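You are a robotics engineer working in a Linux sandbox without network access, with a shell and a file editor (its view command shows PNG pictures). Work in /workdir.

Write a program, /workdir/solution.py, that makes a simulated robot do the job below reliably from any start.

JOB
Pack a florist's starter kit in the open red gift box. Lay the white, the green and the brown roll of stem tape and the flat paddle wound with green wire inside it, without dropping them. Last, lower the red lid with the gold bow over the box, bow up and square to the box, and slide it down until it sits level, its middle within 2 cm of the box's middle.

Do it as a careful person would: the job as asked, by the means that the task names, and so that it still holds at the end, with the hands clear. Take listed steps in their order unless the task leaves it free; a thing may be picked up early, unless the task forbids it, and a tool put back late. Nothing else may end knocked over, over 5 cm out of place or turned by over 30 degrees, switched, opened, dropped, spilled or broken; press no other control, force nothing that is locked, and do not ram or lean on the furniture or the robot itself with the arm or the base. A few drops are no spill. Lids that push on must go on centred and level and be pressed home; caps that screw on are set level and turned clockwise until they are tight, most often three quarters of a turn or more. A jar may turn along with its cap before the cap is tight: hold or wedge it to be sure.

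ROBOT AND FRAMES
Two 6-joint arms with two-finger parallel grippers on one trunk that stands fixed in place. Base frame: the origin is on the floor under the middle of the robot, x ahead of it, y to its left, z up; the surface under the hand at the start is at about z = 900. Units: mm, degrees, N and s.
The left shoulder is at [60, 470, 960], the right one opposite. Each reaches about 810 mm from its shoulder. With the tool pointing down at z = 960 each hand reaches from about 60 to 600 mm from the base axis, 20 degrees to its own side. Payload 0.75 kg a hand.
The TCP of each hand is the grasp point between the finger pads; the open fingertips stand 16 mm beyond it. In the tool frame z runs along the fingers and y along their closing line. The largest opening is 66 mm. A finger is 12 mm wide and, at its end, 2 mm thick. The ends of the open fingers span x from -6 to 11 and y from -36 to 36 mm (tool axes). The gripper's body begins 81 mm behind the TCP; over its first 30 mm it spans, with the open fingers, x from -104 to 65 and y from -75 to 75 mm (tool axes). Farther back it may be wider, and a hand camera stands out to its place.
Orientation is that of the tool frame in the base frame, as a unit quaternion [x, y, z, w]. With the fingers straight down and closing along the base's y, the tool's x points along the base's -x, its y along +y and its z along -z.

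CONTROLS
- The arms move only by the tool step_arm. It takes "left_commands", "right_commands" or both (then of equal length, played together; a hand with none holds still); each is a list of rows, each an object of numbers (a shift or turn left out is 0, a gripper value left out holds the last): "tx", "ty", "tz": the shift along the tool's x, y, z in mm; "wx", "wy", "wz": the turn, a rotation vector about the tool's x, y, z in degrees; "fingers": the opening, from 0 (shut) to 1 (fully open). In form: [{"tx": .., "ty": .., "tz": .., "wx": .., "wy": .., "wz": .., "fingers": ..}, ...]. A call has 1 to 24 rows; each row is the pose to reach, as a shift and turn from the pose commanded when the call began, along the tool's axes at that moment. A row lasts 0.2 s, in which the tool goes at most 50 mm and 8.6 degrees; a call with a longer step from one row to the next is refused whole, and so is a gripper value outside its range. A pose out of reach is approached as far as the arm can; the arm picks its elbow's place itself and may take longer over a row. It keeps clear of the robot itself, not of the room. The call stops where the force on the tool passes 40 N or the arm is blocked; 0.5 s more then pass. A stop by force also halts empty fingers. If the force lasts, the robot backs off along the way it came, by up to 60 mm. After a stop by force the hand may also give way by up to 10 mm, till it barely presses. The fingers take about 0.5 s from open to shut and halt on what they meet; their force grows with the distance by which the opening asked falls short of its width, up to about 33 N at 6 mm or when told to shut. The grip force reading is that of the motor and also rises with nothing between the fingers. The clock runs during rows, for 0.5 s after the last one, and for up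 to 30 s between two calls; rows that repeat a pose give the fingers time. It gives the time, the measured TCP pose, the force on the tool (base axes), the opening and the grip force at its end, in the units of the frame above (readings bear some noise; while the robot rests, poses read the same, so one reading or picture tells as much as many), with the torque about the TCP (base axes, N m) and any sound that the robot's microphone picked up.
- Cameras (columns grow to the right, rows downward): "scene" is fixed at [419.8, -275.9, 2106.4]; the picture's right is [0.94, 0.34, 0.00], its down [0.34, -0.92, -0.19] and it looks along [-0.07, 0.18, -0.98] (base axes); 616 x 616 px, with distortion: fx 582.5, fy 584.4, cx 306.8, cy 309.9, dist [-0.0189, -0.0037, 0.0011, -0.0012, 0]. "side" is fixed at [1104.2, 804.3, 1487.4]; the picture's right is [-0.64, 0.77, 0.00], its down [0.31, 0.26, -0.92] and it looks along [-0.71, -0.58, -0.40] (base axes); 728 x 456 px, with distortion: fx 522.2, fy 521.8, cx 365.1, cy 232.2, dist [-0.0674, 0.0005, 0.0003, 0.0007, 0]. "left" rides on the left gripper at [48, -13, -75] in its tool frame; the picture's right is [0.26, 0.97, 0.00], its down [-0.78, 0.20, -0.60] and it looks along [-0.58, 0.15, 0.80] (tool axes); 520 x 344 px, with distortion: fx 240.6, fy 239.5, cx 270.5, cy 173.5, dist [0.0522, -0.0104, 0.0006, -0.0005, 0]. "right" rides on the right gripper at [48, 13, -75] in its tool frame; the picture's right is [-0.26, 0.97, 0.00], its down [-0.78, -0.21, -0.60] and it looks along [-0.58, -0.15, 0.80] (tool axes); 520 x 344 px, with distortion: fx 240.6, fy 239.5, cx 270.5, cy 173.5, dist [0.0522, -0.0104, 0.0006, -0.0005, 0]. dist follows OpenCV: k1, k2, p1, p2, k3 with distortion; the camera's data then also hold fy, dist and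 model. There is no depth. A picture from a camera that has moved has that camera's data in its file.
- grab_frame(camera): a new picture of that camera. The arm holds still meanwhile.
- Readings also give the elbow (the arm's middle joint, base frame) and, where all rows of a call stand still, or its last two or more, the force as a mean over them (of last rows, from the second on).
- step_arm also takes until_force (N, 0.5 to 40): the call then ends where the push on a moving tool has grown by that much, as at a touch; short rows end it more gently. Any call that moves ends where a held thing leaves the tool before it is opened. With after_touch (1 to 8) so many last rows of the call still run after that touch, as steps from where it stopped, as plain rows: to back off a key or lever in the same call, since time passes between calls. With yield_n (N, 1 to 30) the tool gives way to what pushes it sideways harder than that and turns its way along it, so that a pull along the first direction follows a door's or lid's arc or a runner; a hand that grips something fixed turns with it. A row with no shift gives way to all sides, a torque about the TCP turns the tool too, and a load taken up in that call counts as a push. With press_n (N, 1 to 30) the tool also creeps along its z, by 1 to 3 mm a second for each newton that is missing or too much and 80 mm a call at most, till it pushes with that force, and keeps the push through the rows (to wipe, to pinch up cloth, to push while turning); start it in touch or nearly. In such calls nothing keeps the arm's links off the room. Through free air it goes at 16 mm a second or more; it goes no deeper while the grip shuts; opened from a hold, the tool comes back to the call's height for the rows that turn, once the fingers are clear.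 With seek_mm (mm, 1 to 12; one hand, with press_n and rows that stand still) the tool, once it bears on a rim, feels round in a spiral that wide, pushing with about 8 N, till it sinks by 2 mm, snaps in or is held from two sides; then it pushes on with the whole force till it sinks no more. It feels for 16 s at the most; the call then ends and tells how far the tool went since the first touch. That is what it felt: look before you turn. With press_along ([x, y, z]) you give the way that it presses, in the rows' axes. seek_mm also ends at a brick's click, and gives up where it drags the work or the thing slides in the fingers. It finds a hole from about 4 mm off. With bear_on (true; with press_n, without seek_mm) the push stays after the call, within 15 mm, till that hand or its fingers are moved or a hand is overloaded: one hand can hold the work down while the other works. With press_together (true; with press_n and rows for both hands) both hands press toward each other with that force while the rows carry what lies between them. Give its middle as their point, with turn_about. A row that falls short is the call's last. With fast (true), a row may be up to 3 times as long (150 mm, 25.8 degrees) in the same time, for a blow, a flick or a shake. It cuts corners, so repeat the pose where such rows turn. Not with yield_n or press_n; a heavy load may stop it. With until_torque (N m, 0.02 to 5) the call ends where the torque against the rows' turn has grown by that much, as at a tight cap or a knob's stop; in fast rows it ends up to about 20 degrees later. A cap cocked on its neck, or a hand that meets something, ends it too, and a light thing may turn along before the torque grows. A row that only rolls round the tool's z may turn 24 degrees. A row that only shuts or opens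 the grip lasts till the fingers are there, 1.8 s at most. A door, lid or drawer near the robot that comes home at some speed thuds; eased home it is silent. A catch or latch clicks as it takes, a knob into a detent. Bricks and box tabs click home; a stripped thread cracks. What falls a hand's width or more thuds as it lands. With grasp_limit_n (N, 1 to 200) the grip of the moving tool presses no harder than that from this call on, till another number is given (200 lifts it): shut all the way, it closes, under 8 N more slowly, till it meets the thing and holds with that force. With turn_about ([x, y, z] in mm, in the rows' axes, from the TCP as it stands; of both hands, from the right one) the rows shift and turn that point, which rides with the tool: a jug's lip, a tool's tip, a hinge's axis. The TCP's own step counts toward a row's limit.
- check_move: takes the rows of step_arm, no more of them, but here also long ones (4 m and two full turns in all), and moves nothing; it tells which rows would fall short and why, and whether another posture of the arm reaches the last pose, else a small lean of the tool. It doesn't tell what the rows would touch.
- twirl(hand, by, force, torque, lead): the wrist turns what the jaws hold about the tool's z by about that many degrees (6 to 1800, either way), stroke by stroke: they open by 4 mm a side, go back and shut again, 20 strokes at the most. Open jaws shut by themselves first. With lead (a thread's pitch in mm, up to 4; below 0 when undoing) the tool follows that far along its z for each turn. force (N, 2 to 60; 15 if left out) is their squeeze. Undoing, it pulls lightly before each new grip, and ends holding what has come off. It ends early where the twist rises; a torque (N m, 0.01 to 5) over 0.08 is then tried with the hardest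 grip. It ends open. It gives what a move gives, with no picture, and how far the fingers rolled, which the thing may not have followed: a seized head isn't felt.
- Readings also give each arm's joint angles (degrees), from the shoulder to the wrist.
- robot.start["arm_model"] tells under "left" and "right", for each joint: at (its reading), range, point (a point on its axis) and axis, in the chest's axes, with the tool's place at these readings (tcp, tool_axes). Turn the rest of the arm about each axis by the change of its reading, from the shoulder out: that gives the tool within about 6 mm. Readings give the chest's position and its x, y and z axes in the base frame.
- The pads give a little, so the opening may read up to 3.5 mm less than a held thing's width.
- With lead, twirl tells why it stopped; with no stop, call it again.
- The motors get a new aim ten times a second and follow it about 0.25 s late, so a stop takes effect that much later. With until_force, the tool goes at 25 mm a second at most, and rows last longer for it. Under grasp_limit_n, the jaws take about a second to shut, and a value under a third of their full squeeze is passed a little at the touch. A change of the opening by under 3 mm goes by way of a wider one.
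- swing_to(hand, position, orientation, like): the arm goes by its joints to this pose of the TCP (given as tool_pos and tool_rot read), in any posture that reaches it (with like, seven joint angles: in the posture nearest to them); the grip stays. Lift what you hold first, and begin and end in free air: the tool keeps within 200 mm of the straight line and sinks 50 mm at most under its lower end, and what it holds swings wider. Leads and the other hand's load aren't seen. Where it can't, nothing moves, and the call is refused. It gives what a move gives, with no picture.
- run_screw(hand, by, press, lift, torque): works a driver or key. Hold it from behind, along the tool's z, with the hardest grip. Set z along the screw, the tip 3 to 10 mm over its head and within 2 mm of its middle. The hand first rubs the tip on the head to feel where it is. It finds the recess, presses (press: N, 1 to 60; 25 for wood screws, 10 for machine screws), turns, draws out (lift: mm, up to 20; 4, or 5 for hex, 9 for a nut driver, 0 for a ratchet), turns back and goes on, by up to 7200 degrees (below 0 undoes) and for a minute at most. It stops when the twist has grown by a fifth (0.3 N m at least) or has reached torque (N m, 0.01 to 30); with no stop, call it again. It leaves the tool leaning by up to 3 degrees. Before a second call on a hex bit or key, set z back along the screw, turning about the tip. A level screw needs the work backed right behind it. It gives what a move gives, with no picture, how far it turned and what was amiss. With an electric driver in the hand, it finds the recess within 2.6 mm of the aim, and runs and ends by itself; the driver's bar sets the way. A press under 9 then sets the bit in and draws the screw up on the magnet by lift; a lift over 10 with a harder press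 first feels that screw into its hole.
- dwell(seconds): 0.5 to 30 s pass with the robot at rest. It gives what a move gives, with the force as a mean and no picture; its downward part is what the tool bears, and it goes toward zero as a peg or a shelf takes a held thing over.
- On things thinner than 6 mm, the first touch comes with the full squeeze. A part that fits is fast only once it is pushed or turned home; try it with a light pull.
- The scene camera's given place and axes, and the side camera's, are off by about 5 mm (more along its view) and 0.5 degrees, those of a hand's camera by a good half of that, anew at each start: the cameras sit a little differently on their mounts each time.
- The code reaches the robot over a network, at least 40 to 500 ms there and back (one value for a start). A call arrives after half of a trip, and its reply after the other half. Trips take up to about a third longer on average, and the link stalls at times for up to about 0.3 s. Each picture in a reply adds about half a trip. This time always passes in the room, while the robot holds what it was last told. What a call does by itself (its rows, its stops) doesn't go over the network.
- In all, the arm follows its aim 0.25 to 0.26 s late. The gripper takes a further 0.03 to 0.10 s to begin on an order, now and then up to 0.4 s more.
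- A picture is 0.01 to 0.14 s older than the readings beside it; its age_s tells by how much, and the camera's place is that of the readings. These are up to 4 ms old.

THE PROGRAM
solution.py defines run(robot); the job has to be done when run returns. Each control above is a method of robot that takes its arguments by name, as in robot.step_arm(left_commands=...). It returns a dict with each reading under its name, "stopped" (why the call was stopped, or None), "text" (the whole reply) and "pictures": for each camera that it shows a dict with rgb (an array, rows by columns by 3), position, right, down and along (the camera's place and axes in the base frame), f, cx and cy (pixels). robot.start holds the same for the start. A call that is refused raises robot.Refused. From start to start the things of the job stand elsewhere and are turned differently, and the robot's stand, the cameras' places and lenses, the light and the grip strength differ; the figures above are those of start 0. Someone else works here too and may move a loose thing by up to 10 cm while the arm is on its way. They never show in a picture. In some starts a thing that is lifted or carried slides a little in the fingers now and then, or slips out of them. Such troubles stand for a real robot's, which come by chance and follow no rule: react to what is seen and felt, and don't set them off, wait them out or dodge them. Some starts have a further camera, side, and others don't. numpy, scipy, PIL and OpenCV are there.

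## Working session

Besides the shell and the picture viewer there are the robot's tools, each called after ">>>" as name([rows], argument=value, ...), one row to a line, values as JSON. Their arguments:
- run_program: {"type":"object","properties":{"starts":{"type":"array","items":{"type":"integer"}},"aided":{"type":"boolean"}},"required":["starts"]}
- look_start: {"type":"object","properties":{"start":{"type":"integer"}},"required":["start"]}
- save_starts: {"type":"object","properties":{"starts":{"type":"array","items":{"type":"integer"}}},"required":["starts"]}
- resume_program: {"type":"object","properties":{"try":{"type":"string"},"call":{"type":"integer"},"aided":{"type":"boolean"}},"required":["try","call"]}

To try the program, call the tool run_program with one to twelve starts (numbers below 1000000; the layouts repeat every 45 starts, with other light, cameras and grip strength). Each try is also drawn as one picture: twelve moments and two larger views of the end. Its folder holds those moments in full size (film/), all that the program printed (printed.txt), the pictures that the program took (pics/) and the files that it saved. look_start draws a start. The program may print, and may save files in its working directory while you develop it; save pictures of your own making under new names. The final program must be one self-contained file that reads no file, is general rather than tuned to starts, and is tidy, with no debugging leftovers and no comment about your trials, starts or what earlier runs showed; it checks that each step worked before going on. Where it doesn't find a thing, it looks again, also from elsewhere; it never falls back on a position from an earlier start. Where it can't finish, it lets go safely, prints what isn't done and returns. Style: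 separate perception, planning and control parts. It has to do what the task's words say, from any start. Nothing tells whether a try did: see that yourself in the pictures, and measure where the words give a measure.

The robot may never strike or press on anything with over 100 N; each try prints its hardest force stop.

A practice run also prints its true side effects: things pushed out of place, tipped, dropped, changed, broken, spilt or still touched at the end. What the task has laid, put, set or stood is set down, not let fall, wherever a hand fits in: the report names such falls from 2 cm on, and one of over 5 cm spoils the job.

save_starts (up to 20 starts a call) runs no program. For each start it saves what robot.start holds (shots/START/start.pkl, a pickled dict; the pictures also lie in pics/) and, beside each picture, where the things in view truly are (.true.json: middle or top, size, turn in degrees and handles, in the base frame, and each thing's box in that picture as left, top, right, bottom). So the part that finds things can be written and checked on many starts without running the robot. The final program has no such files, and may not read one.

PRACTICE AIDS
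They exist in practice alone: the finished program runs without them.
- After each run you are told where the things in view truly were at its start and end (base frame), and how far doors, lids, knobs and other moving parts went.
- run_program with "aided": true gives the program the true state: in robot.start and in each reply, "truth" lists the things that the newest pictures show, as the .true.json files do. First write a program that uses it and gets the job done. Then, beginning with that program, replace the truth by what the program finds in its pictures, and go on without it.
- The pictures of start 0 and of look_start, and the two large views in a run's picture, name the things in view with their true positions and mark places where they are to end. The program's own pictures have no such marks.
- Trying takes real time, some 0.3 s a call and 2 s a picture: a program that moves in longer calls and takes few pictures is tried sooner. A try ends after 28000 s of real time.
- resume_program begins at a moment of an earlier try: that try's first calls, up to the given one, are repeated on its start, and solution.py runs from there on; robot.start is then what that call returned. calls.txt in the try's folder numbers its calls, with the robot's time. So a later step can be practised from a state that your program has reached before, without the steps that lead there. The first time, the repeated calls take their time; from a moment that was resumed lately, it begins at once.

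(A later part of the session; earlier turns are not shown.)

```bash
cd /workdir; ls; wc -l src/*.py; cat dev/final.sh dev/devmode.sh; cat solution.py | head -40
```

```text
dev
pics
runs
shots
solution.py
src
start0
v
    6 src/0_head.py
  198 src/1_geometry.py
   79 src/2_shapes.py
  139 src/3_kinematics.py
  260 src/4_perception.py
   87 src/5_locate.py
  218 src/6_world.py
  332 src/7_planning.py
   94 src/8_control.py
  252 src/9_job.py
 1665 total
cd /workdir; cat src/*.py > dev/lib.py; cp dev/lib.py solution.py
cd /workdir; cat src/*.py > dev/lib.py; cp dev/full.py solution.py
import sys; sys.path.insert(0,'/workdir/dev')
from probe import *
def run(robot):
    R=Spy(robot); hook(R); Job.ROUNDS=24
    try: Job(R).do()
    except Exception: R.log(traceback.format_exc()); traceback.print_exc()
```

```bash
cd /workdir; cat src/9_job.py
```

```text
# ======================================================================================
# The job: each round begins with empty hands out of the way and a fresh look at the table
# ======================================================================================

class Job:
    ROUNDS, ATTEMPTS = 50, 14
    PRESS = 2.5
    HOOK_TILT, HOOK_DEPTH, HOOK_CLEAR, HOOK_PUSH = 7.0, 8.0, 8.0, 6.0

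    def __init__(self, robot):
        self.arms = [Arm(robot, side) for side in ("left", "right")]
        self.world = World(robot, self.arms)
        self.calibrated, self.fallen = set(), set()
        self.attempts = Counter()

    # ---------------------------------------------------------------- looking

    def expect(self, arm, doubts, **options):
        """Looks from the hand, and raises Trouble if a thing isn't about where it should be."""
        before = {thing: thing.pose.p for thing in doubts}
        fit = self.world.look(arm, doubts, **options)
        for thing in doubts:
            if fit.lacks(thing) or (thing.parent is not arm.hand and length(thing.pose.p - before[thing]) > 10):
                raise Trouble(f"the {thing.name} isn't where it was expected")

    def calibrate(self, arm):
        """Looks at the box from the hand, to learn where the hand truly is."""
        for pose in lookouts(arm, self.world.box.pose.p):
            arm.travel(pose, opening=40)
            if self.world.look(arm, {}).share() > 0.6:
                self.calibrated.add(arm)
                break
        arm.park()

    def search(self, thing):
        """Looks for a thing from the hands: in the box, and then all over the table."""
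        spots = [np.array([520.0, y, TABLE_Z]) for y in (0, 280, -280)]
        for spot in ([self.world.box.pose.p] if self.world.box.found else []) + spots:
            for arm in (arm for arm in self.arms if length(spot - arm.linkage.shoulder) < 780):
                arm.travel(next(lookouts(arm, spot)), opening=FULL_OPENING)
                self.world.look(arm, {})
                self.world.find_missing(TopView(self.world.picture(arm)))
                arm.park()
                if thing.found:
                    return
        raise Trouble(f"the {thing.name} can't be found")

    def check_hold(self, thing, leg, **options):
        """Measures how the thing lies in the fingers. Tells whether it is still as it was taken."""
        if leg.arm.opening < 3:
            raise Trouble(f"the {thing.name} has left the fingers")
        self.expect(leg.arm, {thing: doubt(2, 2.5), self.world.box: self.world.box.loose(0.8, 0.5)}, **options)
        slide = leg.grip.inverse().step_to(thing.pose)
        return length(slide[:3]) < 6 and length(slide[3:]) < 8

    # ---------------------------------------------------------------- handling

    def approach(self, thing, leg, opening):
        """Brings the fingers down to the thing, looking on the way. Gives the shift that is missing."""
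        arm = leg.arm
        thing.parent, thing.pose = None, leg.start
        propped = thing is not self.world.box and (thing.pose.tilt > 3 or thing.pose.p[2] > TABLE_Z + 6)
        arm.travel(raised(arm, thing.pose @ leg.grip, 70), opening=opening)
        for height, pace in ((30, 10), (14, 6), (0, 4)):
            self.expect(arm, {thing: thing.loose(3, 3) + World.ASKEW * propped})
            miss = arm.move(raised(arm, thing.pose @ leg.grip, height), pace)
        return miss

    def take(self, thing, leg):
        arm, ways = leg.arm, handling_of(thing)
        miss = self.approach(thing, leg, ways.opening)
        leg.start = thing.pose
        if length(miss) > 7:
            raise Trouble(f"the fingers don't get down at the {thing.name}")
        if length(miss) > 3:
            arm.move((thing.pose @ leg.grip).shifted(miss), 4)
        arm.set_opening(0)
        if abs(arm.opening - ways.width) > 4:
            arm.set_opening(ways.opening)
            raise Trouble(f"the fingers missed the {thing.name}")
        thing.attach(arm.hand)
        self.fallen.discard(thing)
        arm.rise(25)
        if not self.check_hold(thing, leg):
            raise Trouble(f"the {thing.name} has slid in the fingers")

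    def confirm_leg(self, thing, leg, end, **options):
        """Raises Trouble if the thing has slid so that the hand can't set it down at the end."""
        if not self.check_hold(thing, leg, **options):
            ways = handling_of(thing)
            planner = Planner(self.world, thing, ways.width, ways.opening)
            if not planner.allows(leg.arm, end.world, thing.pose.inverse()):
                raise Trouble(f"the {thing.name} has slid in the fingers")

    def let_go(self, arm, thing, pose):
        arm.set_opening(handling_of(thing).opening)
        thing.parent, thing.pose = None, pose
        self.world.register(thing)
        arm.rise(45)

    def lay(self, thing, leg):
        """Carries the thing over and sets it down, in the box or on the table."""
        arm, end = leg.arm, Frame(leg.end)
        end.attach(self.world.box if leg.final else None)
        above = raised(arm, end.world @ thing.pose.inverse(), CARRY_Z - end.world.p[2])
        arm.travel(above, above.p[2])
        self.confirm_leg(thing, leg, end)
        for height, pace in ((14, 8), (-self.PRESS, 4)):
            if length(arm.move(raised(arm, end.world @ thing.pose.inverse(), height), pace)) > 13:
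                raise Trouble(f"the {thing.name} doesn't get down")
        self.let_go(arm, thing, end.world)
        self.expect(arm, {thing: thing.loose(3, 3)})
        self.world.register(thing)

    def close(self, lid, leg):
        """Hooks one corner of the lid over the box's, which squares the two, and slides it down."""
        arm, box, rim = leg.arm, self.world.box, Frame(leg.end)
        rim.attach(box)
        tilt, depth, clear, push = self.HOOK_TILT, self.HOOK_DEPTH, self.HOOK_CLEAR, self.HOOK_PUSH

        def hand_for(*stage):
            return hooked(rim.world, arm.linkage.shoulder, *stage) @ lid.pose.inverse()

        above = raised(arm, hand_for(tilt, 0, clear), 32)
        arm.travel(above, above.p[2] - 8)
        self.confirm_leg(lid, leg, rim, with_scene=True)
        arm.move(raised(arm, hand_for(tilt, 0, clear), 8), 6)
        self.confirm_leg(lid, leg, rim, with_scene=True)
        for stage in ((tilt, depth, clear), (tilt, depth, -push), (0, depth + 4, -push - 2),
                      (0, depth + 8, 0), (0, LID_DEPTH + self.PRESS, 0)):
            arm.move(hand_for(*stage), 3)
        self.world.look(arm, {lid: doubt(2, 3), box: box.loose(4, 2)}, with_scene=True)
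        if not self.world.in_place(lid):
            raise Trouble("the lid didn't go down")
        box.pose = Pose.level(*lid.world.p[:2], TABLE_Z, box.pose.yaw + wrap(lid.world.yaw - box.pose.yaw, 90))
        self.let_go(arm, lid, rim.world.shifted(-LID_DEPTH * UP))
        self.expect(arm, {lid: doubt((1, 1, 5), (2, 2, 1)), box: box.loose(3, 1)}, with_scene=True)
        self.world.register(lid)

    def put_back(self, thing, leg):
        """Sets a thing that is still in the fingers down where it was taken from."""
        arm, home = leg.arm, leg.start @ leg.grip
        with suppress(Trouble):
            arm.set_opening(0)
            if arm.opening >= 3 and length((arm.hand.pose.p - home.p)[:2]) > 15:
                above = raised(arm, home, max(CARRY_Z - leg.start.p[2], 20))
                arm.travel(above, above.p[2])
        if length((arm.hand.pose.p - home.p)[:2]) > 15:
            home = arm.hand.pose.shifted((TABLE_Z - thing.corners()[:, 2].min()) * UP)
        with suppress(Trouble):
            for height in np.arange(-self.PRESS, arm.hand.pose.p[2] - home.p[2], 15)[::-1]:
                if arm.opening < 3 or arm.move(raised(arm, home, height), 5)[2] < -9:
                    break
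        if arm.opening < 3:
            self.fallen.add(thing)
        thing.parent, thing.found = None, False
        arm.set_opening(handling_of(thing).opening)

    def carry(self, thing, leg):
        try:
            self.take(thing, leg)
            (self.close if thing is self.world.lid and leg.final else self.lay)(thing, leg)
        except Trouble:
            if thing.parent is leg.arm.hand:
                self.put_back(thing, leg)
            raise

    def reach_for(self, planner, most_miss):
        """Brings the fingertips to where a slide begins. Gives its leg and its shift."""
        thing, leg = planner.thing, planner.next_leg()
        if leg is None:
            raise Trouble(f"the {thing.name} can't be slid where it is needed")
        if length(self.approach(thing, leg, planner.OPENING)) > most_miss:
            raise Trouble(f"the fingers don't get down at the {thing.name}")
        return leg, leg.end.p - leg.start.p

    def bring_nearer(self, thing):
        world = self.world
        planner, most_miss = (PullPlanner, 7) if thing is world.box else (DrawPlanner, 16)
        leg, shift = self.reach_for(planner(world, thing), most_miss)
        if thing is world.box and world.box_home is None:
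            world.box_home = thing.pose.p
        thing.found = False
        leg.arm.move(thing.pose.shifted(shift) @ leg.grip, 6)
        leg.arm.rise(45)

    def push_back(self, box):
        leg, shift = self.reach_for(PushPlanner(self.world, box), 9)
        box.pose = box.pose.shifted(shift)
        for standoff in (PushPlanner.STANDOFF, 0):
            leg.arm.move((box.pose @ leg.grip).shifted(standoff * unit(shift)), 5)
        leg.arm.rise(70)
        self.expect(leg.arm, {box: box.loose(4, 4)}, with_scene=True)

    # ---------------------------------------------------------------- the course of the job

    def undone(self):
        """What isn't in its place, or fell there, in the order of the job."""
        world = self.world
        left = [thing for thing in world.kit + [world.lid]
                if not thing.found or thing.parent is not world.box or thing in self.fallen]
        return left + [world.box] if world.box_astray() else left

    def get_ready(self):
        for arm in self.arms:
            arm.park()
        self.world.survey()

    def advance(self, thing):
        """Takes the thing one leg nearer to its place."""
        world = self.world
        if not world.box.found:
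            self.search(world.box)
        for arm in self.arms:
            if arm not in self.calibrated:
                self.calibrate(arm)
        if not thing.found:
            return self.search(thing)
        if thing is world.box:
            return self.push_back(thing)
        planner = CarryPlanner(world, thing, self.attempts[thing] - 1)
        leg = planner.next_leg()
        if thing.parent is world.box and (leg is None or self.attempts[thing] > self.ATTEMPTS / 2):
            print(f"The {thing.name} fell into its place and can't be laid anew.")
            self.fallen.discard(thing)
        elif leg:
            self.carry(thing, leg)
        else:
            self.bring_nearer(thing if planner.ending else world.box)

    def do(self):
        for _ in range(self.ROUNDS):
            try:
                self.get_ready()
                thing = next(iter(self.undone()), None)
                self.attempts[thing] += 1
                if thing is None or self.attempts[thing] > self.ATTEMPTS:
                    break
                self.advance(thing)
            except Trouble as trouble:
                print(f"Setback: {trouble}.")
        for arm in self.arms:
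            with suppress(Trouble):
                arm.park()
        left = ", ".join(thing.name for thing in self.undone())
        print(f"Not done. Not in place: {left}." if left else "The kit is in the box and the lid is on.")


def run(robot):
    Job(robot).do()
```

```bash
cd /workdir; cat src/7_planning.py src/8_control.py
```

```text
# ======================================================================================
# Planning: which arm takes a thing, how, and where it sets it down
# ======================================================================================

STRETCH_LIMIT = 587.0
EMPTY_TRAVEL_Z = 1080.0
CARRY_Z = TABLE_Z + BOX_HEIGHT + 32
YAWS = np.arange(0, 360, 15.0)


def tool_pose(point, facing, lean):
    """The fingers close across the facing, and lean from straight down toward it."""
    return Pose(point, turn(facing * UP) @ turn((0, 180 - lean, 0)))


def fingertips_at(point, facing, lean, beyond=0.0):
    return tool_pose(point, facing, lean) @ Pose((-3, 0, beyond - FINGER_REACH))


def raised(arm, pose, height):
    """The pose higher up, and leaning outward as much more as the arm needs to reach it."""
    pose = pose.shifted(height * UP)
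    axis = direction(arm.outward(pose.p) - 90)
    for _ in range(6):
        excess = arm.stretch(pose) - STRETCH_LIMIT
        if excess < 0.2:
            break
        pose = pose.nudged(np.r_[0, 0, 0, axis * min(excess / 3, 12)])
    return pose


def lookouts(arm, point):
    """Poses from which the hand's camera sees a point on the table, the best one first."""
    shoulder = arm.linkage.shoulder
    distance = np.clip(length((point - shoulder)[:2]) - 150, 270, 490)
    for aside in (0, 14, -14):
        facing = arm.outward(point) + aside
        yield tool_pose(shoulder + direction(facing) * distance + 120 * UP, facing - 2 * aside, 0)


def hooked(level, shoulder, tilt, depth, out):
    """The lid near its level pose on the rim: its corner toward the shoulder tilted down and put
    depth below the rim and out from the box's corner."""
    corners = direction(level.yaw + np.arange(45, 360, 90))
    toward = corners[np.argmax(corners @ (shoulder - level.p))]
    pivot = Pose(level.p + toward * LID_HALF * np.sqrt(2))
    moved = pivot.nudged(np.r_[toward * out - UP * depth, np.cross(UP, toward) * tilt])
    return moved @ pivot.inverse() @ level


def hand_points(shut, opening):
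    """Points round what the fingers sweep and under the gripper, too dense to pass through a wall."""
    lines, inner, outer = [], shut / 2, opening / 2
    for side, (tip, middle, root) in itertools.product((-1, 1), ((-2, -19, -27), (8.5, 20, 24))):
        edge = [(tip, inner, FINGER_REACH), (tip, outer + 0.5, FINGER_REACH), (middle, outer + 24, -40),
                (root, outer + 29, -52), (root, outer + 29, -80), (root, inner + 3, -80), (root, inner + 3, -50)]
        lines.append(np.array(edge) * (1, side, 1))
    for (x0, x1), y, z in (((-22, 34), 77, -80), ((-104, -22), 25, -80), ((34, 65), 32, -72)):
        lines.append(np.array([(x0, -y, z), (x1, -y, z), (x1, y, z), (x0, y, z)], float))
    return np.concatenate([dotted(line, 6) for line in lines])


class Handling:
    """The ways to pinch a thing (hand poses in its axes), its width in them and the opening round it."""

    def __init__(self, points, leans, cost_of_lean, width, opening, facing=0.0, ground=0.0):
        ways = list(itertools.product(points, leans))
        self.grips = Pose.array([fingertips_at(point, facing, lean, self.depth(point[2] - ground, lean))
                                 for point, lean in ways])
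        self.costs = np.array([cost_of_lean * lean + 0.03 * abs(point[0]) for point, lean in ways])
        self.width, self.opening = width, opening

    @staticmethod
    def depth(height, lean):
        """How far the fingertips may pass a point at that height and just stay clear of the ground."""
        return (height - 2.5 - 5.3 * np.sin(np.radians(lean))) / np.cos(np.radians(lean))


ROLL_HANDLING = Handling([(0, y, 8) for y in both(21.5)], (0, 6, 12, 17, 22, 27, 32), 0.08, 21.7, 39)
PADDLE_HANDLING = Handling([(x, 0, 9) for x in (0, -20)], (0, 10, 18, 25, 32, 39), 0.05, 49.3, 64)
LID_HANDLING = Handling([(0, 0, 42)], (0, 10, 18, 25, 31, 37, 43, 49, 55), 0.05, 15.3, 42, 3, LID_HEIGHT)


def handling_of(thing):
    return {"lid": LID_HANDLING, "paddle": PADDLE_HANDLING}.get(thing.name, ROLL_HANDLING)


@dataclass
class Leg:
    """One carry or slide: the arm, the thing's pose to start from, the hand on it, and the pose to end in."""
    arm: ArmModel
    start: Pose
    grip: Pose
    end: Pose
    final: bool
    merit: float


def best_of(legs):
    return max((leg for leg in legs if leg.merit > -np.inf), key=lambda leg: leg.merit, default=None)


def joined(first, second):
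    """The merit of two steps together: mostly that of the worse one."""
    return 0.85 * np.minimum(first, second) + 0.15 * np.maximum(first, second)


class Planner:
    """Rates hand poses at a thing by the room and reach that they leave, in mm; under ROOM is too tight."""

    ROOM, AMPLE = 2.0, 9.0

    def __init__(self, world, thing, shut, opening):
        self.world, self.thing = world, thing
        self.others = world.apart_from(thing)
        self.hand_points = hand_points(shut, opening)

    def room(self, points, ground):
        gaps = [other.gap(points, ground + 1.5) for other in self.others] + [self.world.table.gap(points)]
        return np.min(gaps, axis=0).min(axis=-1)

    def room_on_table(self, poses):
        return self.room(poses.apply(self.thing.foot) + 6 * UP, TABLE_Z)

    def rate(self, arm, poses, grips):
        """The merit of each of the thing's poses (rows) with each grip (columns) for an arm."""
        hands, middle = poses[:, None] @ grips, poses.p.mean(axis=0)
        sample = raised(arm, tool_pose(middle, arm.outward(middle), 0), 0)
        readings = hands.shifted(arm.linkage.wrist(arm.reading_for(sample)) - arm.linkage.wrist(sample))
        joints, spare = arm.linkage.joints(readings), STRETCH_LIMIT - arm.linkage.stretch(readings)
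        roll, bend, facing = np.abs(np.moveaxis(joints[..., 3:], -1, 0))
        possible = (spare > 0) & (spare < 340) & (roll < 95) & (bend > 18) & (bend < 118) & (facing < 112)
        merit = np.where(possible, np.minimum(self.ROOM + 0.15 * spare, self.AMPLE), -np.inf)
        for ground in np.unique(poses.p[:, 2].round()):
            chosen = possible & (poses.p[:, 2].round() == ground)[:, None]
            if chosen.any():
                room = self.room(hands[chosen].apply(self.hand_points), ground)
                merit[chosen] = np.minimum(merit[chosen], room)
        return np.where(merit >= self.ROOM, merit - 0.008 * facing, -np.inf)

    def allows(self, arm, pose, grip):
        return self.rate(arm, Pose.array([pose]), Pose.array([grip])).max() > -np.inf


class Pile:
    """The height of what lies in the box, on a grid in the box's axes."""

    CELL, HALF = 2.0, 46

    def __init__(self, box, packed):
        self.frame = box.world
        cells = np.indices((2 * self.HALF + 1,) * 2).reshape(2, -1).T - self.HALF
        floor = self.frame.apply(np.c_[self.CELL * cells, np.full(len(cells), BOX_FLOOR)])
        eye = self.frame.p + 1e5 * UP
        rays = unit(floor - eye)
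        heights = np.maximum(eye[2] + cast(eye, rays, packed)[0] * rays[:, 2], floor[:, 2])
        self.heights = heights.reshape(2 * self.HALF + 1, -1)
        self.wary_heights = cv2.dilate(self.heights, cv2.getStructuringElement(cv2.MORPH_ELLIPSE, (7, 7)))

    def lowered(self, thing, pose):
        """The pose come to rest on what is under it, and how far it is from tipping off."""
        points = pose.apply(thing.foot)
        cells = np.rint(self.frame.local(points)[:, :2] / self.CELL).astype(int) + self.HALF
        cells = tuple(np.clip(cells, 0, 2 * self.HALF).T)
        top = self.wary_heights[cells].max()
        levers = (points - pose.p)[self.heights[cells] > top - 2]
        footing = (levers @ direction(YAWS).T).max(axis=0).min() if len(levers) else 0
        return pose.shifted((top - pose.p[2]) * UP), max(footing, -10)


class CarryPlanner(Planner):
    """Plans how a thing gets into or onto the box, if need be by way of a spot on the table.

    Each further attempt at a thing is less keen on detours and more on other grips."""

    RELAY_COST = 2.5

    def __init__(self, world, thing, attempt):
        ways = handling_of(thing)
        super().__init__(world, thing, ways.width, ways.opening)
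        self.grips, self.relay_cost = ways.grips, self.RELAY_COST * (1 + attempt)
        whims = np.random.default_rng(attempt).random(len(ways.costs))
        self.costs = ways.costs + whims * np.clip(attempt - 2, 0, 4)
        goals = self.lid_goals() if thing is world.lid else self.packing_goals()
        for least in (self.ROOM, -np.inf):
            self.goals = [goal for goal in goals if goal[1] >= least]
            self.ending = self.goal_merits()
            if self.ending:
                break

    def alike(self, pose):
        """The poses in which the thing would lie just as in this one."""
        yaws = np.arange(0, 360, self.thing.period) if self.thing.period else YAWS
        return [pose @ Pose.level(0, 0, 0, yaw) for yaw in yaws]

    def lid_goals(self):
        """The lid square on the box, as high as where it has to be level, with the most it may merit."""
        return [(self.world.box.world @ Pose.level(0, 0, BOX_HEIGHT, yaw), self.AMPLE) for yaw in YAWS[::6]]

    def packing_goals(self):
        """Poses in the box, on its floor or on what lies there, with the most that each may merit."""
        box, thing, goals = self.world.box, self.thing, []
        packed = [other for other in self.others if other.parent is box]
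        pile = Pile(box, packed)
        spots = [xy for xy in itertools.product(range(-42, 43, 7), repeat=2) if packed or length(xy) < 26]
        for spot, yaw in itertools.product(spots + [other.pose.p[:2] for other in packed], thing.yaws(15)):
            pose, footing = pile.lowered(thing, box.world @ Pose.level(*spot, 0, yaw))
            room = BOX_INNER_HALF - np.abs(box.world.local(pose.apply(thing.foot))[:, :2]).max()
            if room >= self.ROOM and pose.p[2] + thing.height < TABLE_Z + BOX_HEIGHT - 3:
                merit = min(0.45 * footing - 4, room) - 0.08 * max(length(spot) - 12, 0)
                goals += [(goal, merit) for goal in self.alike(pose)]
        return goals

    def table_spots(self):
        """Spots between the arms, each as poses turned all round, with the most that these may merit."""
        radius = np.linalg.norm(self.thing.foot, axis=1).max()
        spots = np.array([(x, y, TABLE_Z) for x in range(290, 640, 35) for y in range(-315, 316, 35)], float)
        for spot in spots[self.world.table.inside(spots) > 0.7 * radius + 25]:
            poses = Pose.array([Pose.level(*spot, yaw) for yaw in YAWS])
            room = self.room_on_table(poses) - 4
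            if room.max() >= self.ROOM:
                yield poses, np.where(room >= self.ROOM, room, -np.inf)

    def merits_at(self, arm, poses, limits):
        return np.minimum(self.rate(arm, poses, self.grips), np.array(limits)[:, None])

    def goal_merits(self):
        """For each arm that reaches a goal, the merit of each goal with each grip."""
        if not self.goals:
            return {}
        poses, limits = zip(*self.goals)
        merits = {arm: self.merits_at(arm, Pose.array(poses), limits) for arm in self.world.arms}
        return {arm: merit for arm, merit in merits.items() if merit.max() > -np.inf}

    def onward_merits(self, poses):
        """What the last leg would merit if the thing lay in each of these poses, which go all round."""
        merits = [joined(ending.max(axis=0), self.rate(arm, poses, self.grips)) - self.costs
                  for arm, ending in self.ending.items()]
        turns = len(self.alike(Pose()))
        return np.tile(np.max(merits, axis=(0, 2)).reshape(turns, -1).max(axis=0), turns)

    def next_leg(self):
        """The best leg to a goal, or to a spot from where a goal can be reached."""
        starts = Pose.array(self.alike(self.thing.world))
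        taking = {arm: self.rate(arm, starts, self.grips) for arm in self.world.arms}

        def best_leg(arm, ends, merits, final):
            merits = joined(taking[arm].max(axis=0), merits) - self.costs - self.relay_cost * (not final)
            end, grip = np.unravel_index(merits.argmax(), merits.shape)
            start = starts[taking[arm][:, grip].argmax()]
            return Leg(arm, start, self.grips[grip], ends[end], final, merits.max())

        legs = [best_leg(arm, [pose for pose, _ in self.goals], self.ending[arm], True) for arm in self.ending]
        takers = [arm for arm in taking if taking[arm].max() > -np.inf]
        if takers and legs and max(leg.merit for leg in legs) < self.AMPLE - self.relay_cost - 1.5:
            for poses, room in self.table_spots():
                limits = np.minimum(self.onward_merits(poses), room)
                if limits.max() - self.relay_cost > max(leg.merit for leg in legs):
                    legs += [best_leg(arm, poses, self.merits_at(arm, poses, limits), False) for arm in takers]
        return best_of(legs)


class SlidePlanner(Planner):
    """Plans how the fingertips slide a thing over the table. They first travel STANDOFF to get to it."""

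    STANDOFF, OPENING = 0.0, 0.0

    def __init__(self, world, thing):
        super().__init__(world, thing, self.OPENING, self.OPENING)
        self.start = thing.world

    def slide(self, arm, shift, hands, worth):
        """The leg that slides the thing by shift, with the best of the hand poses (keyed by their leans)."""
        way = Pose.array(self.start.way_to(self.start.shifted(shift), 12))
        room = min(self.room_on_table(way).min() - 4, self.world.table.inside(way.p[-1]) - 70)
        grips = self.start.inverse() @ Pose.array(list(hands.values()))
        stages = Pose.array([self.start, way[0], way[-1].shifted(self.STANDOFF * unit(shift))])
        merits = np.minimum(self.rate(arm, stages, grips).min(axis=0), room) - 0.03 * np.array(list(hands))
        merit = merits.max() + 0.06 * worth if room >= self.ROOM else -np.inf
        return Leg(arm, self.start, grips[merits.argmax()], way[-1], False, merit)

    def next_leg(self):
        return best_of(leg for arm in self.world.arms for leg in self.legs(arm, arm.outward(self.start.p)))


class DrawPlanner(SlidePlanner):
    """The shut fingertips press on a thing that can't be gripped where it is, and draw it nearer."""

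    def legs(self, arm, outward):
        for aside, distance in itertools.product(range(-75, 76, 15), (40, 70, 100, 130)):
            toward = -direction(outward + aside)
            touch = self.start.apply((self.thing.height - 8) * UP) + toward * 62 * (self.thing is self.world.lid)
            hands = {lean: fingertips_at(touch, outward, lean) for lean in (0, 15, 30, 40, 50)}
            gain = distance * np.cos(np.radians(aside)) - length(self.start.p - arm.linkage.shoulder)
            yield self.slide(arm, toward * distance, hands, gain)


class PullPlanner(SlidePlanner):
    """The shut fingertips hook inside the box and pull it within reach, best along a side or a diagonal."""

    EASY_REACH = 630.0

    def excess(self, point):
        return max(min(length(point - arm.linkage.shoulder) for arm in self.world.arms) - self.EASY_REACH, 0)

    def legs(self, arm, outward):
        for angle, distance in itertools.product(YAWS, (26, 38, 55, 70, 85, 100, 120)):
            toward = direction(self.start.yaw + angle)
            gain = self.excess(self.start.p) - self.excess(self.start.p + toward * distance)
            if gain > 0:
                wall = self.start.p + toward * BOX_INNER_HALF / np.abs(direction(angle)).max() + BOX_HEIGHT * UP
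                hands = {lean: fingertips_at(wall - 14 * UP - toward * (16 + 0.45 * lean), outward, lean)
                         for lean in (0, 10, 20, 28, 35, 42)}
                yield self.slide(arm, toward * distance, hands, gain - 0.4 * distance - abs(wrap(angle, 45)))


class PushPlanner(SlidePlanner):
    """The open fingertips push the closed box toward its home, at a side or astride a corner, under the lid."""

    STANDOFF, OPENING = 22.0, 50.0

    def legs(self, arm, outward):
        for angle, short in itertools.product(YAWS[::3], (12, 22, 32)):
            facing, is_corner = self.start.yaw + angle, angle % 90 > 0
            distance = (self.world.box_home - self.start.p) @ direction(facing) - short
            if distance > 10 and abs(wrap(facing - outward)) < 75:
                wall = BOX_HALF * np.sqrt(2) - self.OPENING / 2 if is_corner else BOX_HALF
                touch = self.start.p - direction(facing) * (wall + 4 + self.STANDOFF) + 18 * UP
                hands = {lean: fingertips_at(touch, facing, lean) for lean in (35, 42, 48)}
                yield self.slide(arm, direction(facing) * distance, hands, 2 * distance)


# ======================================================================================
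# Control: moves of one arm. All poses are those of the true hand.
# ======================================================================================

class Trouble(Exception):
    """A step didn't go as it should."""


class Arm(ArmModel):
    """Friction holds each joint back, the shoulder the more the farther it reaches, so commands lead."""

    LEADS = np.array([[-0.13, -0.37, -0.92, -0.11, -0.38, -0.15],     # while the angle falls
                      [0.14, 0.52, 0.10, 0.14, 0.15, 0.12]])          # while it rises
    SHOULDER_LEADS_PER_MM = (-0.0044, -0.0015)
    STILL = 0.1
    ROWS, ROW_SHIFT, ROW_TURN = 24, 48.0, 8.3
    ROW_KEYS = ("tx", "ty", "tz", "wx", "wy", "wz")

    def __init__(self, robot, side):
        super().__init__(robot.start, side)
        self.robot = robot
        self.command = self.reading
        self.parked = False

    def call(self, control, command, **arguments):
        """Runs one of the robot's controls, and raises Trouble where the arm doesn't get to the command."""
        self.parked = False
        try:
            reply = control(**arguments)
        except self.robot.Refused as refusal:
            raise Trouble(f"a move of the {self.side} arm was refused: {refusal}") from refusal
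        self.read(reply)
        self.command = command
        if reply["stopped"] or "out of reach" in reply["text"]:
            self.command = self.reading
            raise Trouble(f"the {self.side} arm stopped short: {reply['stopped'] or 'out of reach'}")

    def send(self, commands, opening=None):
        """Plays the commanded poses as rows."""
        steps = [self.command.inverse() @ command for command in commands]
        grip = {} if opening is None else {"fingers": min(opening / FULL_OPENING, 1.0)}
        rows = [dict(zip(self.ROW_KEYS, np.r_[step.p, turn_vector(step.R)].tolist()), **grip) for step in steps]
        self.call(self.robot.step_arm, commands[-1], **{self.side + "_commands": rows})

    def lead(self, reading, rising):
        lever = length((reading.p - 100 * reading.R[:, 2] - self.linkage.shoulder)[:2])
        lead = np.choose(rising.astype(int), self.LEADS)
        lead[1] += lever * self.SHOULDER_LEADS_PER_MM[int(rising[1])]
        return lead

    def follow(self, poses, opening=None):
        """Takes the hand through the poses, a row each."""
        commands, joints = [self.command], self.joints
        lead = wrap(self.linkage.joints(self.command) - joints)
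        for pose in poses:
            reading = self.reading_for(pose)
            if self.linkage.stretch(reading) > STRETCH_LIMIT + 10:
                raise Trouble(f"the way is out of the {self.side} arm's reach")
            aim = self.linkage.joints(reading)
            moving = np.abs(aim - joints) > self.STILL
            lead = np.where(moving, self.lead(reading, aim > joints), lead)
            joints = np.where(moving, aim, joints)
            commands += commands[-1].way_to(self.linkage.chain(aim + lead)[0], self.ROW_SHIFT, self.ROW_TURN)
        for first in range(1, len(commands), self.ROWS):
            self.send(commands[first:first + self.ROWS], opening)

    def move(self, goal, pace):
        """Straight to the goal, by about pace a row. Gives the shift that is still missing."""
        self.follow(self.hand.pose.way_to(goal, pace))
        return goal.p - self.hand.pose.p

    def rise(self, height):
        self.move(raised(self, self.hand.pose, height), 8)

    def set_opening(self, opening):
        self.send([self.command] * 2, opening)

    def travel(self, goal, height=EMPTY_TRAVEL_Z, opening=None):
        """Up to the height, across, and down to the goal."""
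        first, last = (raised(self, pose, max(height - pose.p[2], 0)) for pose in (self.hand.pose, goal))
        across = [pose.shifted(UP * max(height - pose.p[2], 0)) for pose in self.linkage.swing(first, last)]
        self.follow(self.hand.pose.way_to(first, 20) + [first] + across + last.way_to(goal, 20), opening)

    def park(self):
        """Out of the way. The last swing names the pose outright, so the command is known afterwards."""
        if self.parked:
            return
        home = tool_pose(self.linkage.shoulder + (220, 0, 200), 0, 0)
        self.travel(home)
        self.call(self.robot.swing_to, home, hand=self.side, position=home.p.tolist(),
                  orientation=Rotation.from_matrix(home.R).as_quat().tolist(), like=self.joint_readings)
        self.parked = True
```

```bash
cd /workdir; cat src/6_world.py; sh dev/devmode.sh; cat dev/probe.py | head -80
```

```text
class Table:
    """Where the table ends, and where things stand on it that aren't part of the job."""

    CLUTTER_HEIGHT = 85.0

    def __init__(self, view, bodies):
        top = view.table_top()
        clutter = np.uint8((top > 0) & ~view.bare_table() & ~view.hidden_by(bodies))
        clutter = cv2.morphologyEx(clutter, cv2.MORPH_OPEN, np.ones((6, 6)))
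        self.to_clutter, self.to_edge = (TopView.CELL * cv2.distanceTransform(mask, cv2.DIST_L2, 5)
                                         for mask in (1 - clutter, top))

    @staticmethod
    def cells(points):
        cells = np.rint((points[..., :2] - TopView.CORNER) / TopView.CELL)
        return tuple(np.moveaxis(np.clip(cells, 0, np.array(TopView.SHAPE) - 1).astype(int), -1, 0))

    def gap(self, points):
        """How far the points are from the clutter; zero for those under the table's top."""
        heights = points[..., 2] - TABLE_Z
        return np.maximum(self.to_clutter[self.cells(points)], heights - self.CLUTTER_HEIGHT) * (heights > 0)

    def inside(self, points):
        return self.to_edge[self.cells(points)]


class Thing(Frame):
    """A thing of the job. Period: the turn after which it looks the same (0: any). Height: of its main face."""

    def __init__(self, name, solids, period):
        super().__init__(Pose(), solids=solids)
        self.name, self.period, self.found = name, period, False
        self.height = solids[0].corners[:, 2].max()
        flat = self.corners() * (1, 1, 0)
        edge = dotted(flat[ConvexHull(flat[:, :2]).vertices], 10)
        self.foot = np.concatenate([edge * scale for scale in (1, 0.8, 0.55)])

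    def yaws(self, step):
        return np.arange(0, self.period, step) if self.period else np.zeros(1)

    def loose(self, shift, angle):
        """The doubt of a thing that may have slid and turned on what it rests on."""
        return doubt((shift, shift, 0), (0, 0, angle if self.period else 0))


class World:
    """Where the things are. The scene camera sets the frame, and the hands are calibrated to it.

    A held thing rides on the hand, and one that is where the job wants it rides on the box."""

    NEAR, FAR = (6, 4, 3, 3), (10, 6, 4, 3, 3)
    CLEAR_SHARE, LEAST_SHARE = 0.7, 0.45
    ASKEW = doubt(4, 8)

    def __init__(self, robot, arms):
        self.robot, self.arms = robot, arms
        self.box, self.lid = Thing("box", box_shape(), 90), Thing("lid", lid_shape(), 180)
        self.paddle = Thing("paddle", paddle_shape(), 180)
        self.kit = [Thing(c + " roll", roll_shape(c), 0) for c in ("white", "green", "brown")] + [self.paddle]
        self.things = [self.box, self.lid] + self.kit
        self.table, self.box_home = None, None
        pictures = robot.start["pictures"]
        self.scene_camera = Frame(Picture.given_pose(pictures["scene"]))
        for arm in arms:
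            arm.camera = Frame(arm.reading.inverse() @ Picture.given_pose(pictures[arm.side]), arm.hand)

    def picture(self, arm=None):
        name, camera = (arm.side, arm.camera) if arm else ("scene", self.scene_camera)
        return Picture(self.robot.grab_frame(camera=name)["pictures"][name], camera)

    def known(self):
        return [thing for thing in self.things if thing.found]

    def apart_from(self, thing):
        return [other for other in self.known() if not other.rides_on(thing)]

    def bodies(self):
        """All that may hide something."""
        return self.known() + [part for arm in self.arms for part in [arm.hand] + arm.fingers + arm.links]

    def in_place(self, thing):
        """Whether a thing lies in the box under its rim, or the lid sits on it level, square and down."""
        if thing is self.box or not self.box.found:
            return False
        if thing is self.lid:
            seat = self.box.world.inverse() @ thing.world
            return (length(seat.p[:2]) < 20 and abs(wrap(seat.yaw, 90)) < 10 and seat.tilt < 3.5
                    and seat.p[2] < BOX_HEIGHT - LID_DEPTH + 7)
        corners = self.box.world.local(thing.corners())
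        return np.abs(corners[:, :2]).max() < BOX_INNER_HALF + 8 and corners[:, 2].max() < BOX_HEIGHT

    def box_astray(self):
        """Whether the box was pulled and still stands far from where it was."""
        return self.box_home is not None and length(self.box.pose.p - self.box_home) > 40

    def register(self, thing):
        thing.attach(self.box if self.in_place(thing) else None)

    def rested(self, thing, pose, eye):
        """The pose slid up the line of sight till the thing is clear of the table and the others."""
        sight = (eye - pose.p) / (eye - pose.p)[2]
        lowest = max(TABLE_Z - pose.apply(thing.foot)[:, 2].min(), 0)
        shifts = (lowest + np.arange(0, 100, 0.5))[:, None] * sight
        points = pose.apply(0.8 * thing.foot) + shifts[:, None] + 0.1 * UP
        blocked = np.zeros(len(shifts), bool)
        for other in self.apart_from(thing):
            blocked |= (other.gap(points) < 0).any(axis=1)
        return pose.shifted(shifts[blocked.argmin()])

    def guesses(self, thing, view, askew):
        """Poses in which the thing may lie, each with its doubt and a score; askew: also leaning ones."""
        eye, level = view.picture.camera.world.p, thing.loose(5, 8)
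        for score, pose in view.likely_poses(thing.solids, thing.yaws(10)):
            if score < (0.1 if askew else 0.33):
                continue
            yield self.rested(thing, pose, eye), level, score
            if askew and thing is not self.box:
                for axis, tilt in itertools.product(direction(np.arange(0, 360, 45)), (22, 45)):
                    leaning = pose.nudged(np.r_[0, 0, 0, axis * tilt])
                    yield self.rested(thing, leaning, eye), level + self.ASKEW, score - 0.08

    def contradicted(self, thing, view):
        """Whether the hues where a thing should show rather suit what would be seen without it."""
        picture, bodies = view.picture, self.bodies()
        pixels = picture.project(thing.world.apply(0.85 * thing.foot + thing.height * UP))
        hues = (lookup(picture.tone, pixels[None])[0] - view.cast_of_light)[:, 1:]
        due = [TONES[cast(picture.camera.world.p, picture.rays(pixels), some)[1], 1:]
               for some in (bodies, [body for body in bodies if body is not thing])]
        with_it, without_it = np.linalg.norm(hues - due, axis=-1)
        return np.median(with_it - without_it) > 0.08

    def find(self, thing, view, askew):
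        """Looks for a thing all over a picture, and tells whether it was there."""
        before, yaw = (thing.parent, thing.pose, thing.found), thing.world.yaw
        thing.parent, thing.found, best, most = None, True, None, 0.85
        for thing.pose, spread, score in self.guesses(thing, view, askew):
            if not self.contradicted(thing, view):
                fit = Fitter([view.picture], [thing], self.bodies(), {thing: spread}).refine(self.NEAR)
                if fit.due[thing] >= 20 and score + fit.share() > most:
                    best, most = fit, score + fit.share()
        if best is None:
            thing.parent, thing.pose, thing.found = before
            return False
        best.adopt()
        if thing is self.box:
            thing.pose = Pose.level(*thing.pose.p[:2], TABLE_Z, yaw + wrap(thing.pose.yaw - yaw, thing.period))
        self.register(thing)
        return True

    def find_missing(self, view):
        if not self.box.found:
            self.find(self.box, view, True)
        for askew, thing in itertools.product((False, True), self.kit + [self.lid]):
            if not thing.found:
                self.find(thing, view, askew)

    def still_there(self, thing, picture):
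        """Whether a thing shows about where it is known to be, or is hidden there."""
        group = [other for other in self.known() if other.rides_on(thing)]
        fit = Fitter([picture], group, self.bodies(), {thing: thing.loose(4, 4)}).refine(self.NEAR)
        if fit.share() > 0.65 and not thing.parent:
            fit.adopt()
        return fit.share() > 0.65 or sum(fit.due.values()) < 40

    def covered(self, thing):
        """Whether it is no wonder that a thing doesn't show: it is packed, or is the box under the lid."""
        if thing is self.box:
            return self.lid.found and length((self.lid.world.p - thing.pose.p)[:2]) < 130
        return thing in self.kit and thing.parent is self.box

    def survey(self):
        """Looks for the missing things in a picture of the scene camera, and checks on all."""
        picture = self.picture()
        view = TopView(picture)
        if self.box.found and not self.still_there(self.box, picture):
            self.find(self.box, view, True)
        self.find_missing(view)
        for thing in self.known():
            if self.still_there(thing, picture) or any(self.find(thing, view, askew) for askew in (False, True)):
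                self.register(thing)
            else:
                thing.found = self.covered(thing)
        if self.table is None and self.known():
            doubts = {thing: thing.loose(30, 10) for thing in self.known()}
            doubts[self.scene_camera] = doubt((5, 5, 9), 0.5)
            Fitter([picture], self.known(), self.bodies(), doubts).refine(self.NEAR).adopt()
        self.table = Table(view, self.bodies())

    def check_camera(self, arm, picture):
        """Fits the camera's place on the hand to the fingers."""
        fit = Fitter([picture], arm.fingers, self.bodies(), {arm.camera: arm.camera_doubt}).search(14, self.FAR)
        if fit.share() > self.LEAST_SHARE:
            fit.adopt()
            arm.camera_doubt = fit.doubt[arm.camera] + doubt(0.1, 0.02)

    def look(self, arm, doubts, with_scene=False):
        """Fits the hand, and the things in doubt, to a picture from the hand; more widely if need be."""
        pictures = [self.picture(arm)] + ([self.picture()] if with_scene else [])
        holding = any(thing.parent is arm.hand for thing in self.things)
        if not holding:
            self.check_camera(arm, pictures[0])
        hand = {arm.hand: arm.calibration.doubt(arm.reading)}
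        wide = {thing: 9 * spread + self.ASKEW * (thing is not self.box) for thing, spread in doubts.items()}
        fitter = Fitter(pictures, self.known(), self.bodies(), {**hand, **doubts})
        fit = fitter.refine(self.FAR)
        if min(fit.share(), fit.share(*doubts)) < self.CLEAR_SHARE:
            fit = fitter.search(16, self.FAR)
        if fit.share(*doubts) < self.CLEAR_SHARE:
            fitter = Fitter(pictures, self.known(), self.bodies(), {**hand, **wide})
            other = fitter.search(44, (16,) + self.FAR, list(doubts)[:1])
            if other.share(*doubts) > max(fit.share(*doubts) + (0.25 if holding else 0.12), 0.6):
                fit = other
        if fit.share(*doubts) > self.LEAST_SHARE:
            fit.adopt()
            arm.learn(fit.doubt[arm.hand])
        return fit
"""dev only: wraps the robot to keep truth, logs to a file, saves annotated pictures"""
from util import *
import lib, os, time, traceback
class Spy:
    def __init__(s,robot):
        s.r=robot; s.start=robot.start; s.Refused=robot.Refused; s.truth=robot.start.get('truth'); s.n=0; s.frames=[]; s.last=robot.start; s.out=open('log.txt','w')
    def __getattr__(s,k):
        f=getattr(s.r,k)
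        def g(**kw):
            r=f(**kw); s.n+=1
            if r.get('truth'): s.truth=r['truth']
            if k!='grab_frame': s.last=r
            else: s.frames.append({'pictures':r['pictures']})
            if r.get('stopped'): s.log('STOPPED',r['stopped'][:260])
            for key in r:
                if 'sound' in key or 'heard' in key: s.log('SOUND',key,r[key])
            return r
        return g
    def log(s,*a): print(f'[{s.n}]',*a,file=s.out,flush=True)
    def true(s,name,near=None):
        if not s.truth: return ''
        T=s.truth['things'] if isinstance(s.truth,dict) else s.truth
        key={'box':'gift box','lid':'box lid','paddle':'paddle'}.get(name,'stem')
        c=[t for t in T or [] if 'centre' in t and t['name'].startswith(key)]
        if not c: return 'T?'
        t=min(c,key=lambda t:length(np.array(t['centre'])-near)) if near is not None else c[0]
        return "T(%.0f %.0f z%.0f-%.0f y%.0f t%.0f)"%(*t['centre'][:2],*t['foot_top_z'],t['yaw'],t['tilt'])
def fmt(P): return '(%.1f %.1f %.1f y%.1f t%.1f)'%(*P.p,P.yaw,P.tilt)
def v(a): return '['+' '.join('%.1f'%x for x in a)+']'
def fitstr(fit): return ' '.join(f'{getattr(b,"name","f").split()[0]}:{int(fit.matched[b])}/{int(fit.due[b])}' for b in fit.due if fit.due[b])+f' c{fit.cost:.0f}'
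def wrapm(cls,name,after=None,before=None):
    f=getattr(cls,name)
    def g(self,*a,**k):
        b=before(self,*a,**k) if before else None
        r=f(self,*a,**k)
        if after: after(self,r,b,*a,**k)
        return r
    setattr(cls,name,g)
def snap(spy,w,tag='',pic=None,arm='same'):
    pic=pic or w.lastpic; arm=w.lastarm if arm=='same' else arm
    im=draw(pic,w.known()+(arm.fingers if arm else []),w.bodies(),1.5); os.makedirs('an',exist_ok=True)
    cv2.imwrite(f'an/{spy.n:03d}_{tag}.jpg',im)
def hook(R):
    log=R.log
    def pic(w,r,b,arm=None): w.lastpic,w.lastarm=r,arm; w.pics=(getattr(w,'pics',[])+[(r,arm)])[-2:]
    wrapm(World,'picture',pic)
    def look(w,fit,b,arm,doubts,**k):
        log('look',fitstr(fit),'dh',v(b[0].step_to(arm.hand.pose)),*[f'{t.name.split()[0]} d{v(p.step_to(t.pose))} {fmt(t.world)} {R.true(t.name,t.world.p)}' for t,p in b[1].items()])
        for p,a in w.pics[-2 if k.get('with_scene') else -1:]: snap(R,w,'look' if a else 'scene',p,a)
    def state(w,*a):
        keep=w.robot,w.table,getattr(w,'pics',[]),getattr(w,'lastpic',None); w.robot=w.table=w.lastpic=None; w.pics=[]
        for x in w.arms: x.robot=None
        b=pickle.dumps((w,)+a)
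        w.robot,w.table,w.pics,w.lastpic=keep
        for x in w.arms: x.robot=keep[0]
        R.frames=[]; return b
    def store(kind,b):
        os.makedirs('st',exist_ok=True); pickle.dump((b,R.frames,R.truth),open(f'st/{R.n:03d}_{kind}.pkl','wb'))
    wrapm(World,'look',look,lambda w,arm,doubts,**k:(arm.hand.pose,{t:t.pose for t in doubts}))
    wrapm(World,'look',lambda w,r,b,*a,**k:store('look',b),lambda w,arm,doubts,**k:state(w,arm,doubts,k))
    wrapm(World,'survey',lambda w,r,b,*a,**k:store('survey',b),lambda w,*a:state(w,*a))
    def survey(w,r,b,*a):
        log('survey',*[f"{t.name.split()[0]}{fmt(t.world) if t.found else ' LOST'}{R.true(t.name,t.world.p)}" for t in w.things if not t.found or not b[t][1] or length(b[t][0].p-t.world.p)>2.5]); snap(R,w,'survey')
    wrapm(World,'survey',survey,lambda w,*a:{t:(t.world,t.found) for t in w.things})
    def leg(p,l,b,*a,**k):
        log('=== PLAN' if type(p) is CarryPlanner else '=== PULL '+type(p).__name__,p.thing.name,l and f'{l.arm.side} lean {180-l.grip.tilt:.0f} final {l.final} merit {l.merit:.1f} end {fmt(l.end)} stretch {l.arm.stretch(l.start@l.grip):.0f} {l.arm.stretch(l.end@l.grip):.0f}','%.0fs'%(time.time()-b))
    for c in(CarryPlanner,SlidePlanner): wrapm(c,'next_leg',leg,lambda *a,**k:time.time())
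    wrapm(Arm,'move',lambda a,r,b,goal,*x,**k: log('  miss',v(a.hand.pose.step_to(goal)),'F',v(R.last[a.side+'_force']),'w',a.opening))
    wrapm(Arm,'set_opening',lambda a,r,b,o: log('  opening',o,a.opening))
    wrapm(Trouble,'__init__',lambda e,r,b,m: log('TROUBLE',m[:150]))
    def pr(*a): log('PRINT',*a); print(*a)
    lib.print=pr
    lagof=lambda a: wrap(a.linkage.joints(a.command)-a.joints)
    lagf=open('lag.txt','w')
    def sent(a,r,b,commands,*x,**k):
        seq=[b[1]]+list(commands); J=[a.linkage.joints(c) for c in seq[-3:]]
        print(json.dumps(dict(n=R.n,side=a.side,before=list(b[0]),after=list(a.joints),lag=list(lagof(a)),lag0=list(b[2]),last=list(J[-1]-J[-2]),rows=len(commands),w=a.opening,F=list(R.last[a.side+'_force']))),file=lagf,flush=True)
    wrapm(Arm,'send',sent,lambda a,*x,**k:(a.joints,a.command,lagof(a)))
```

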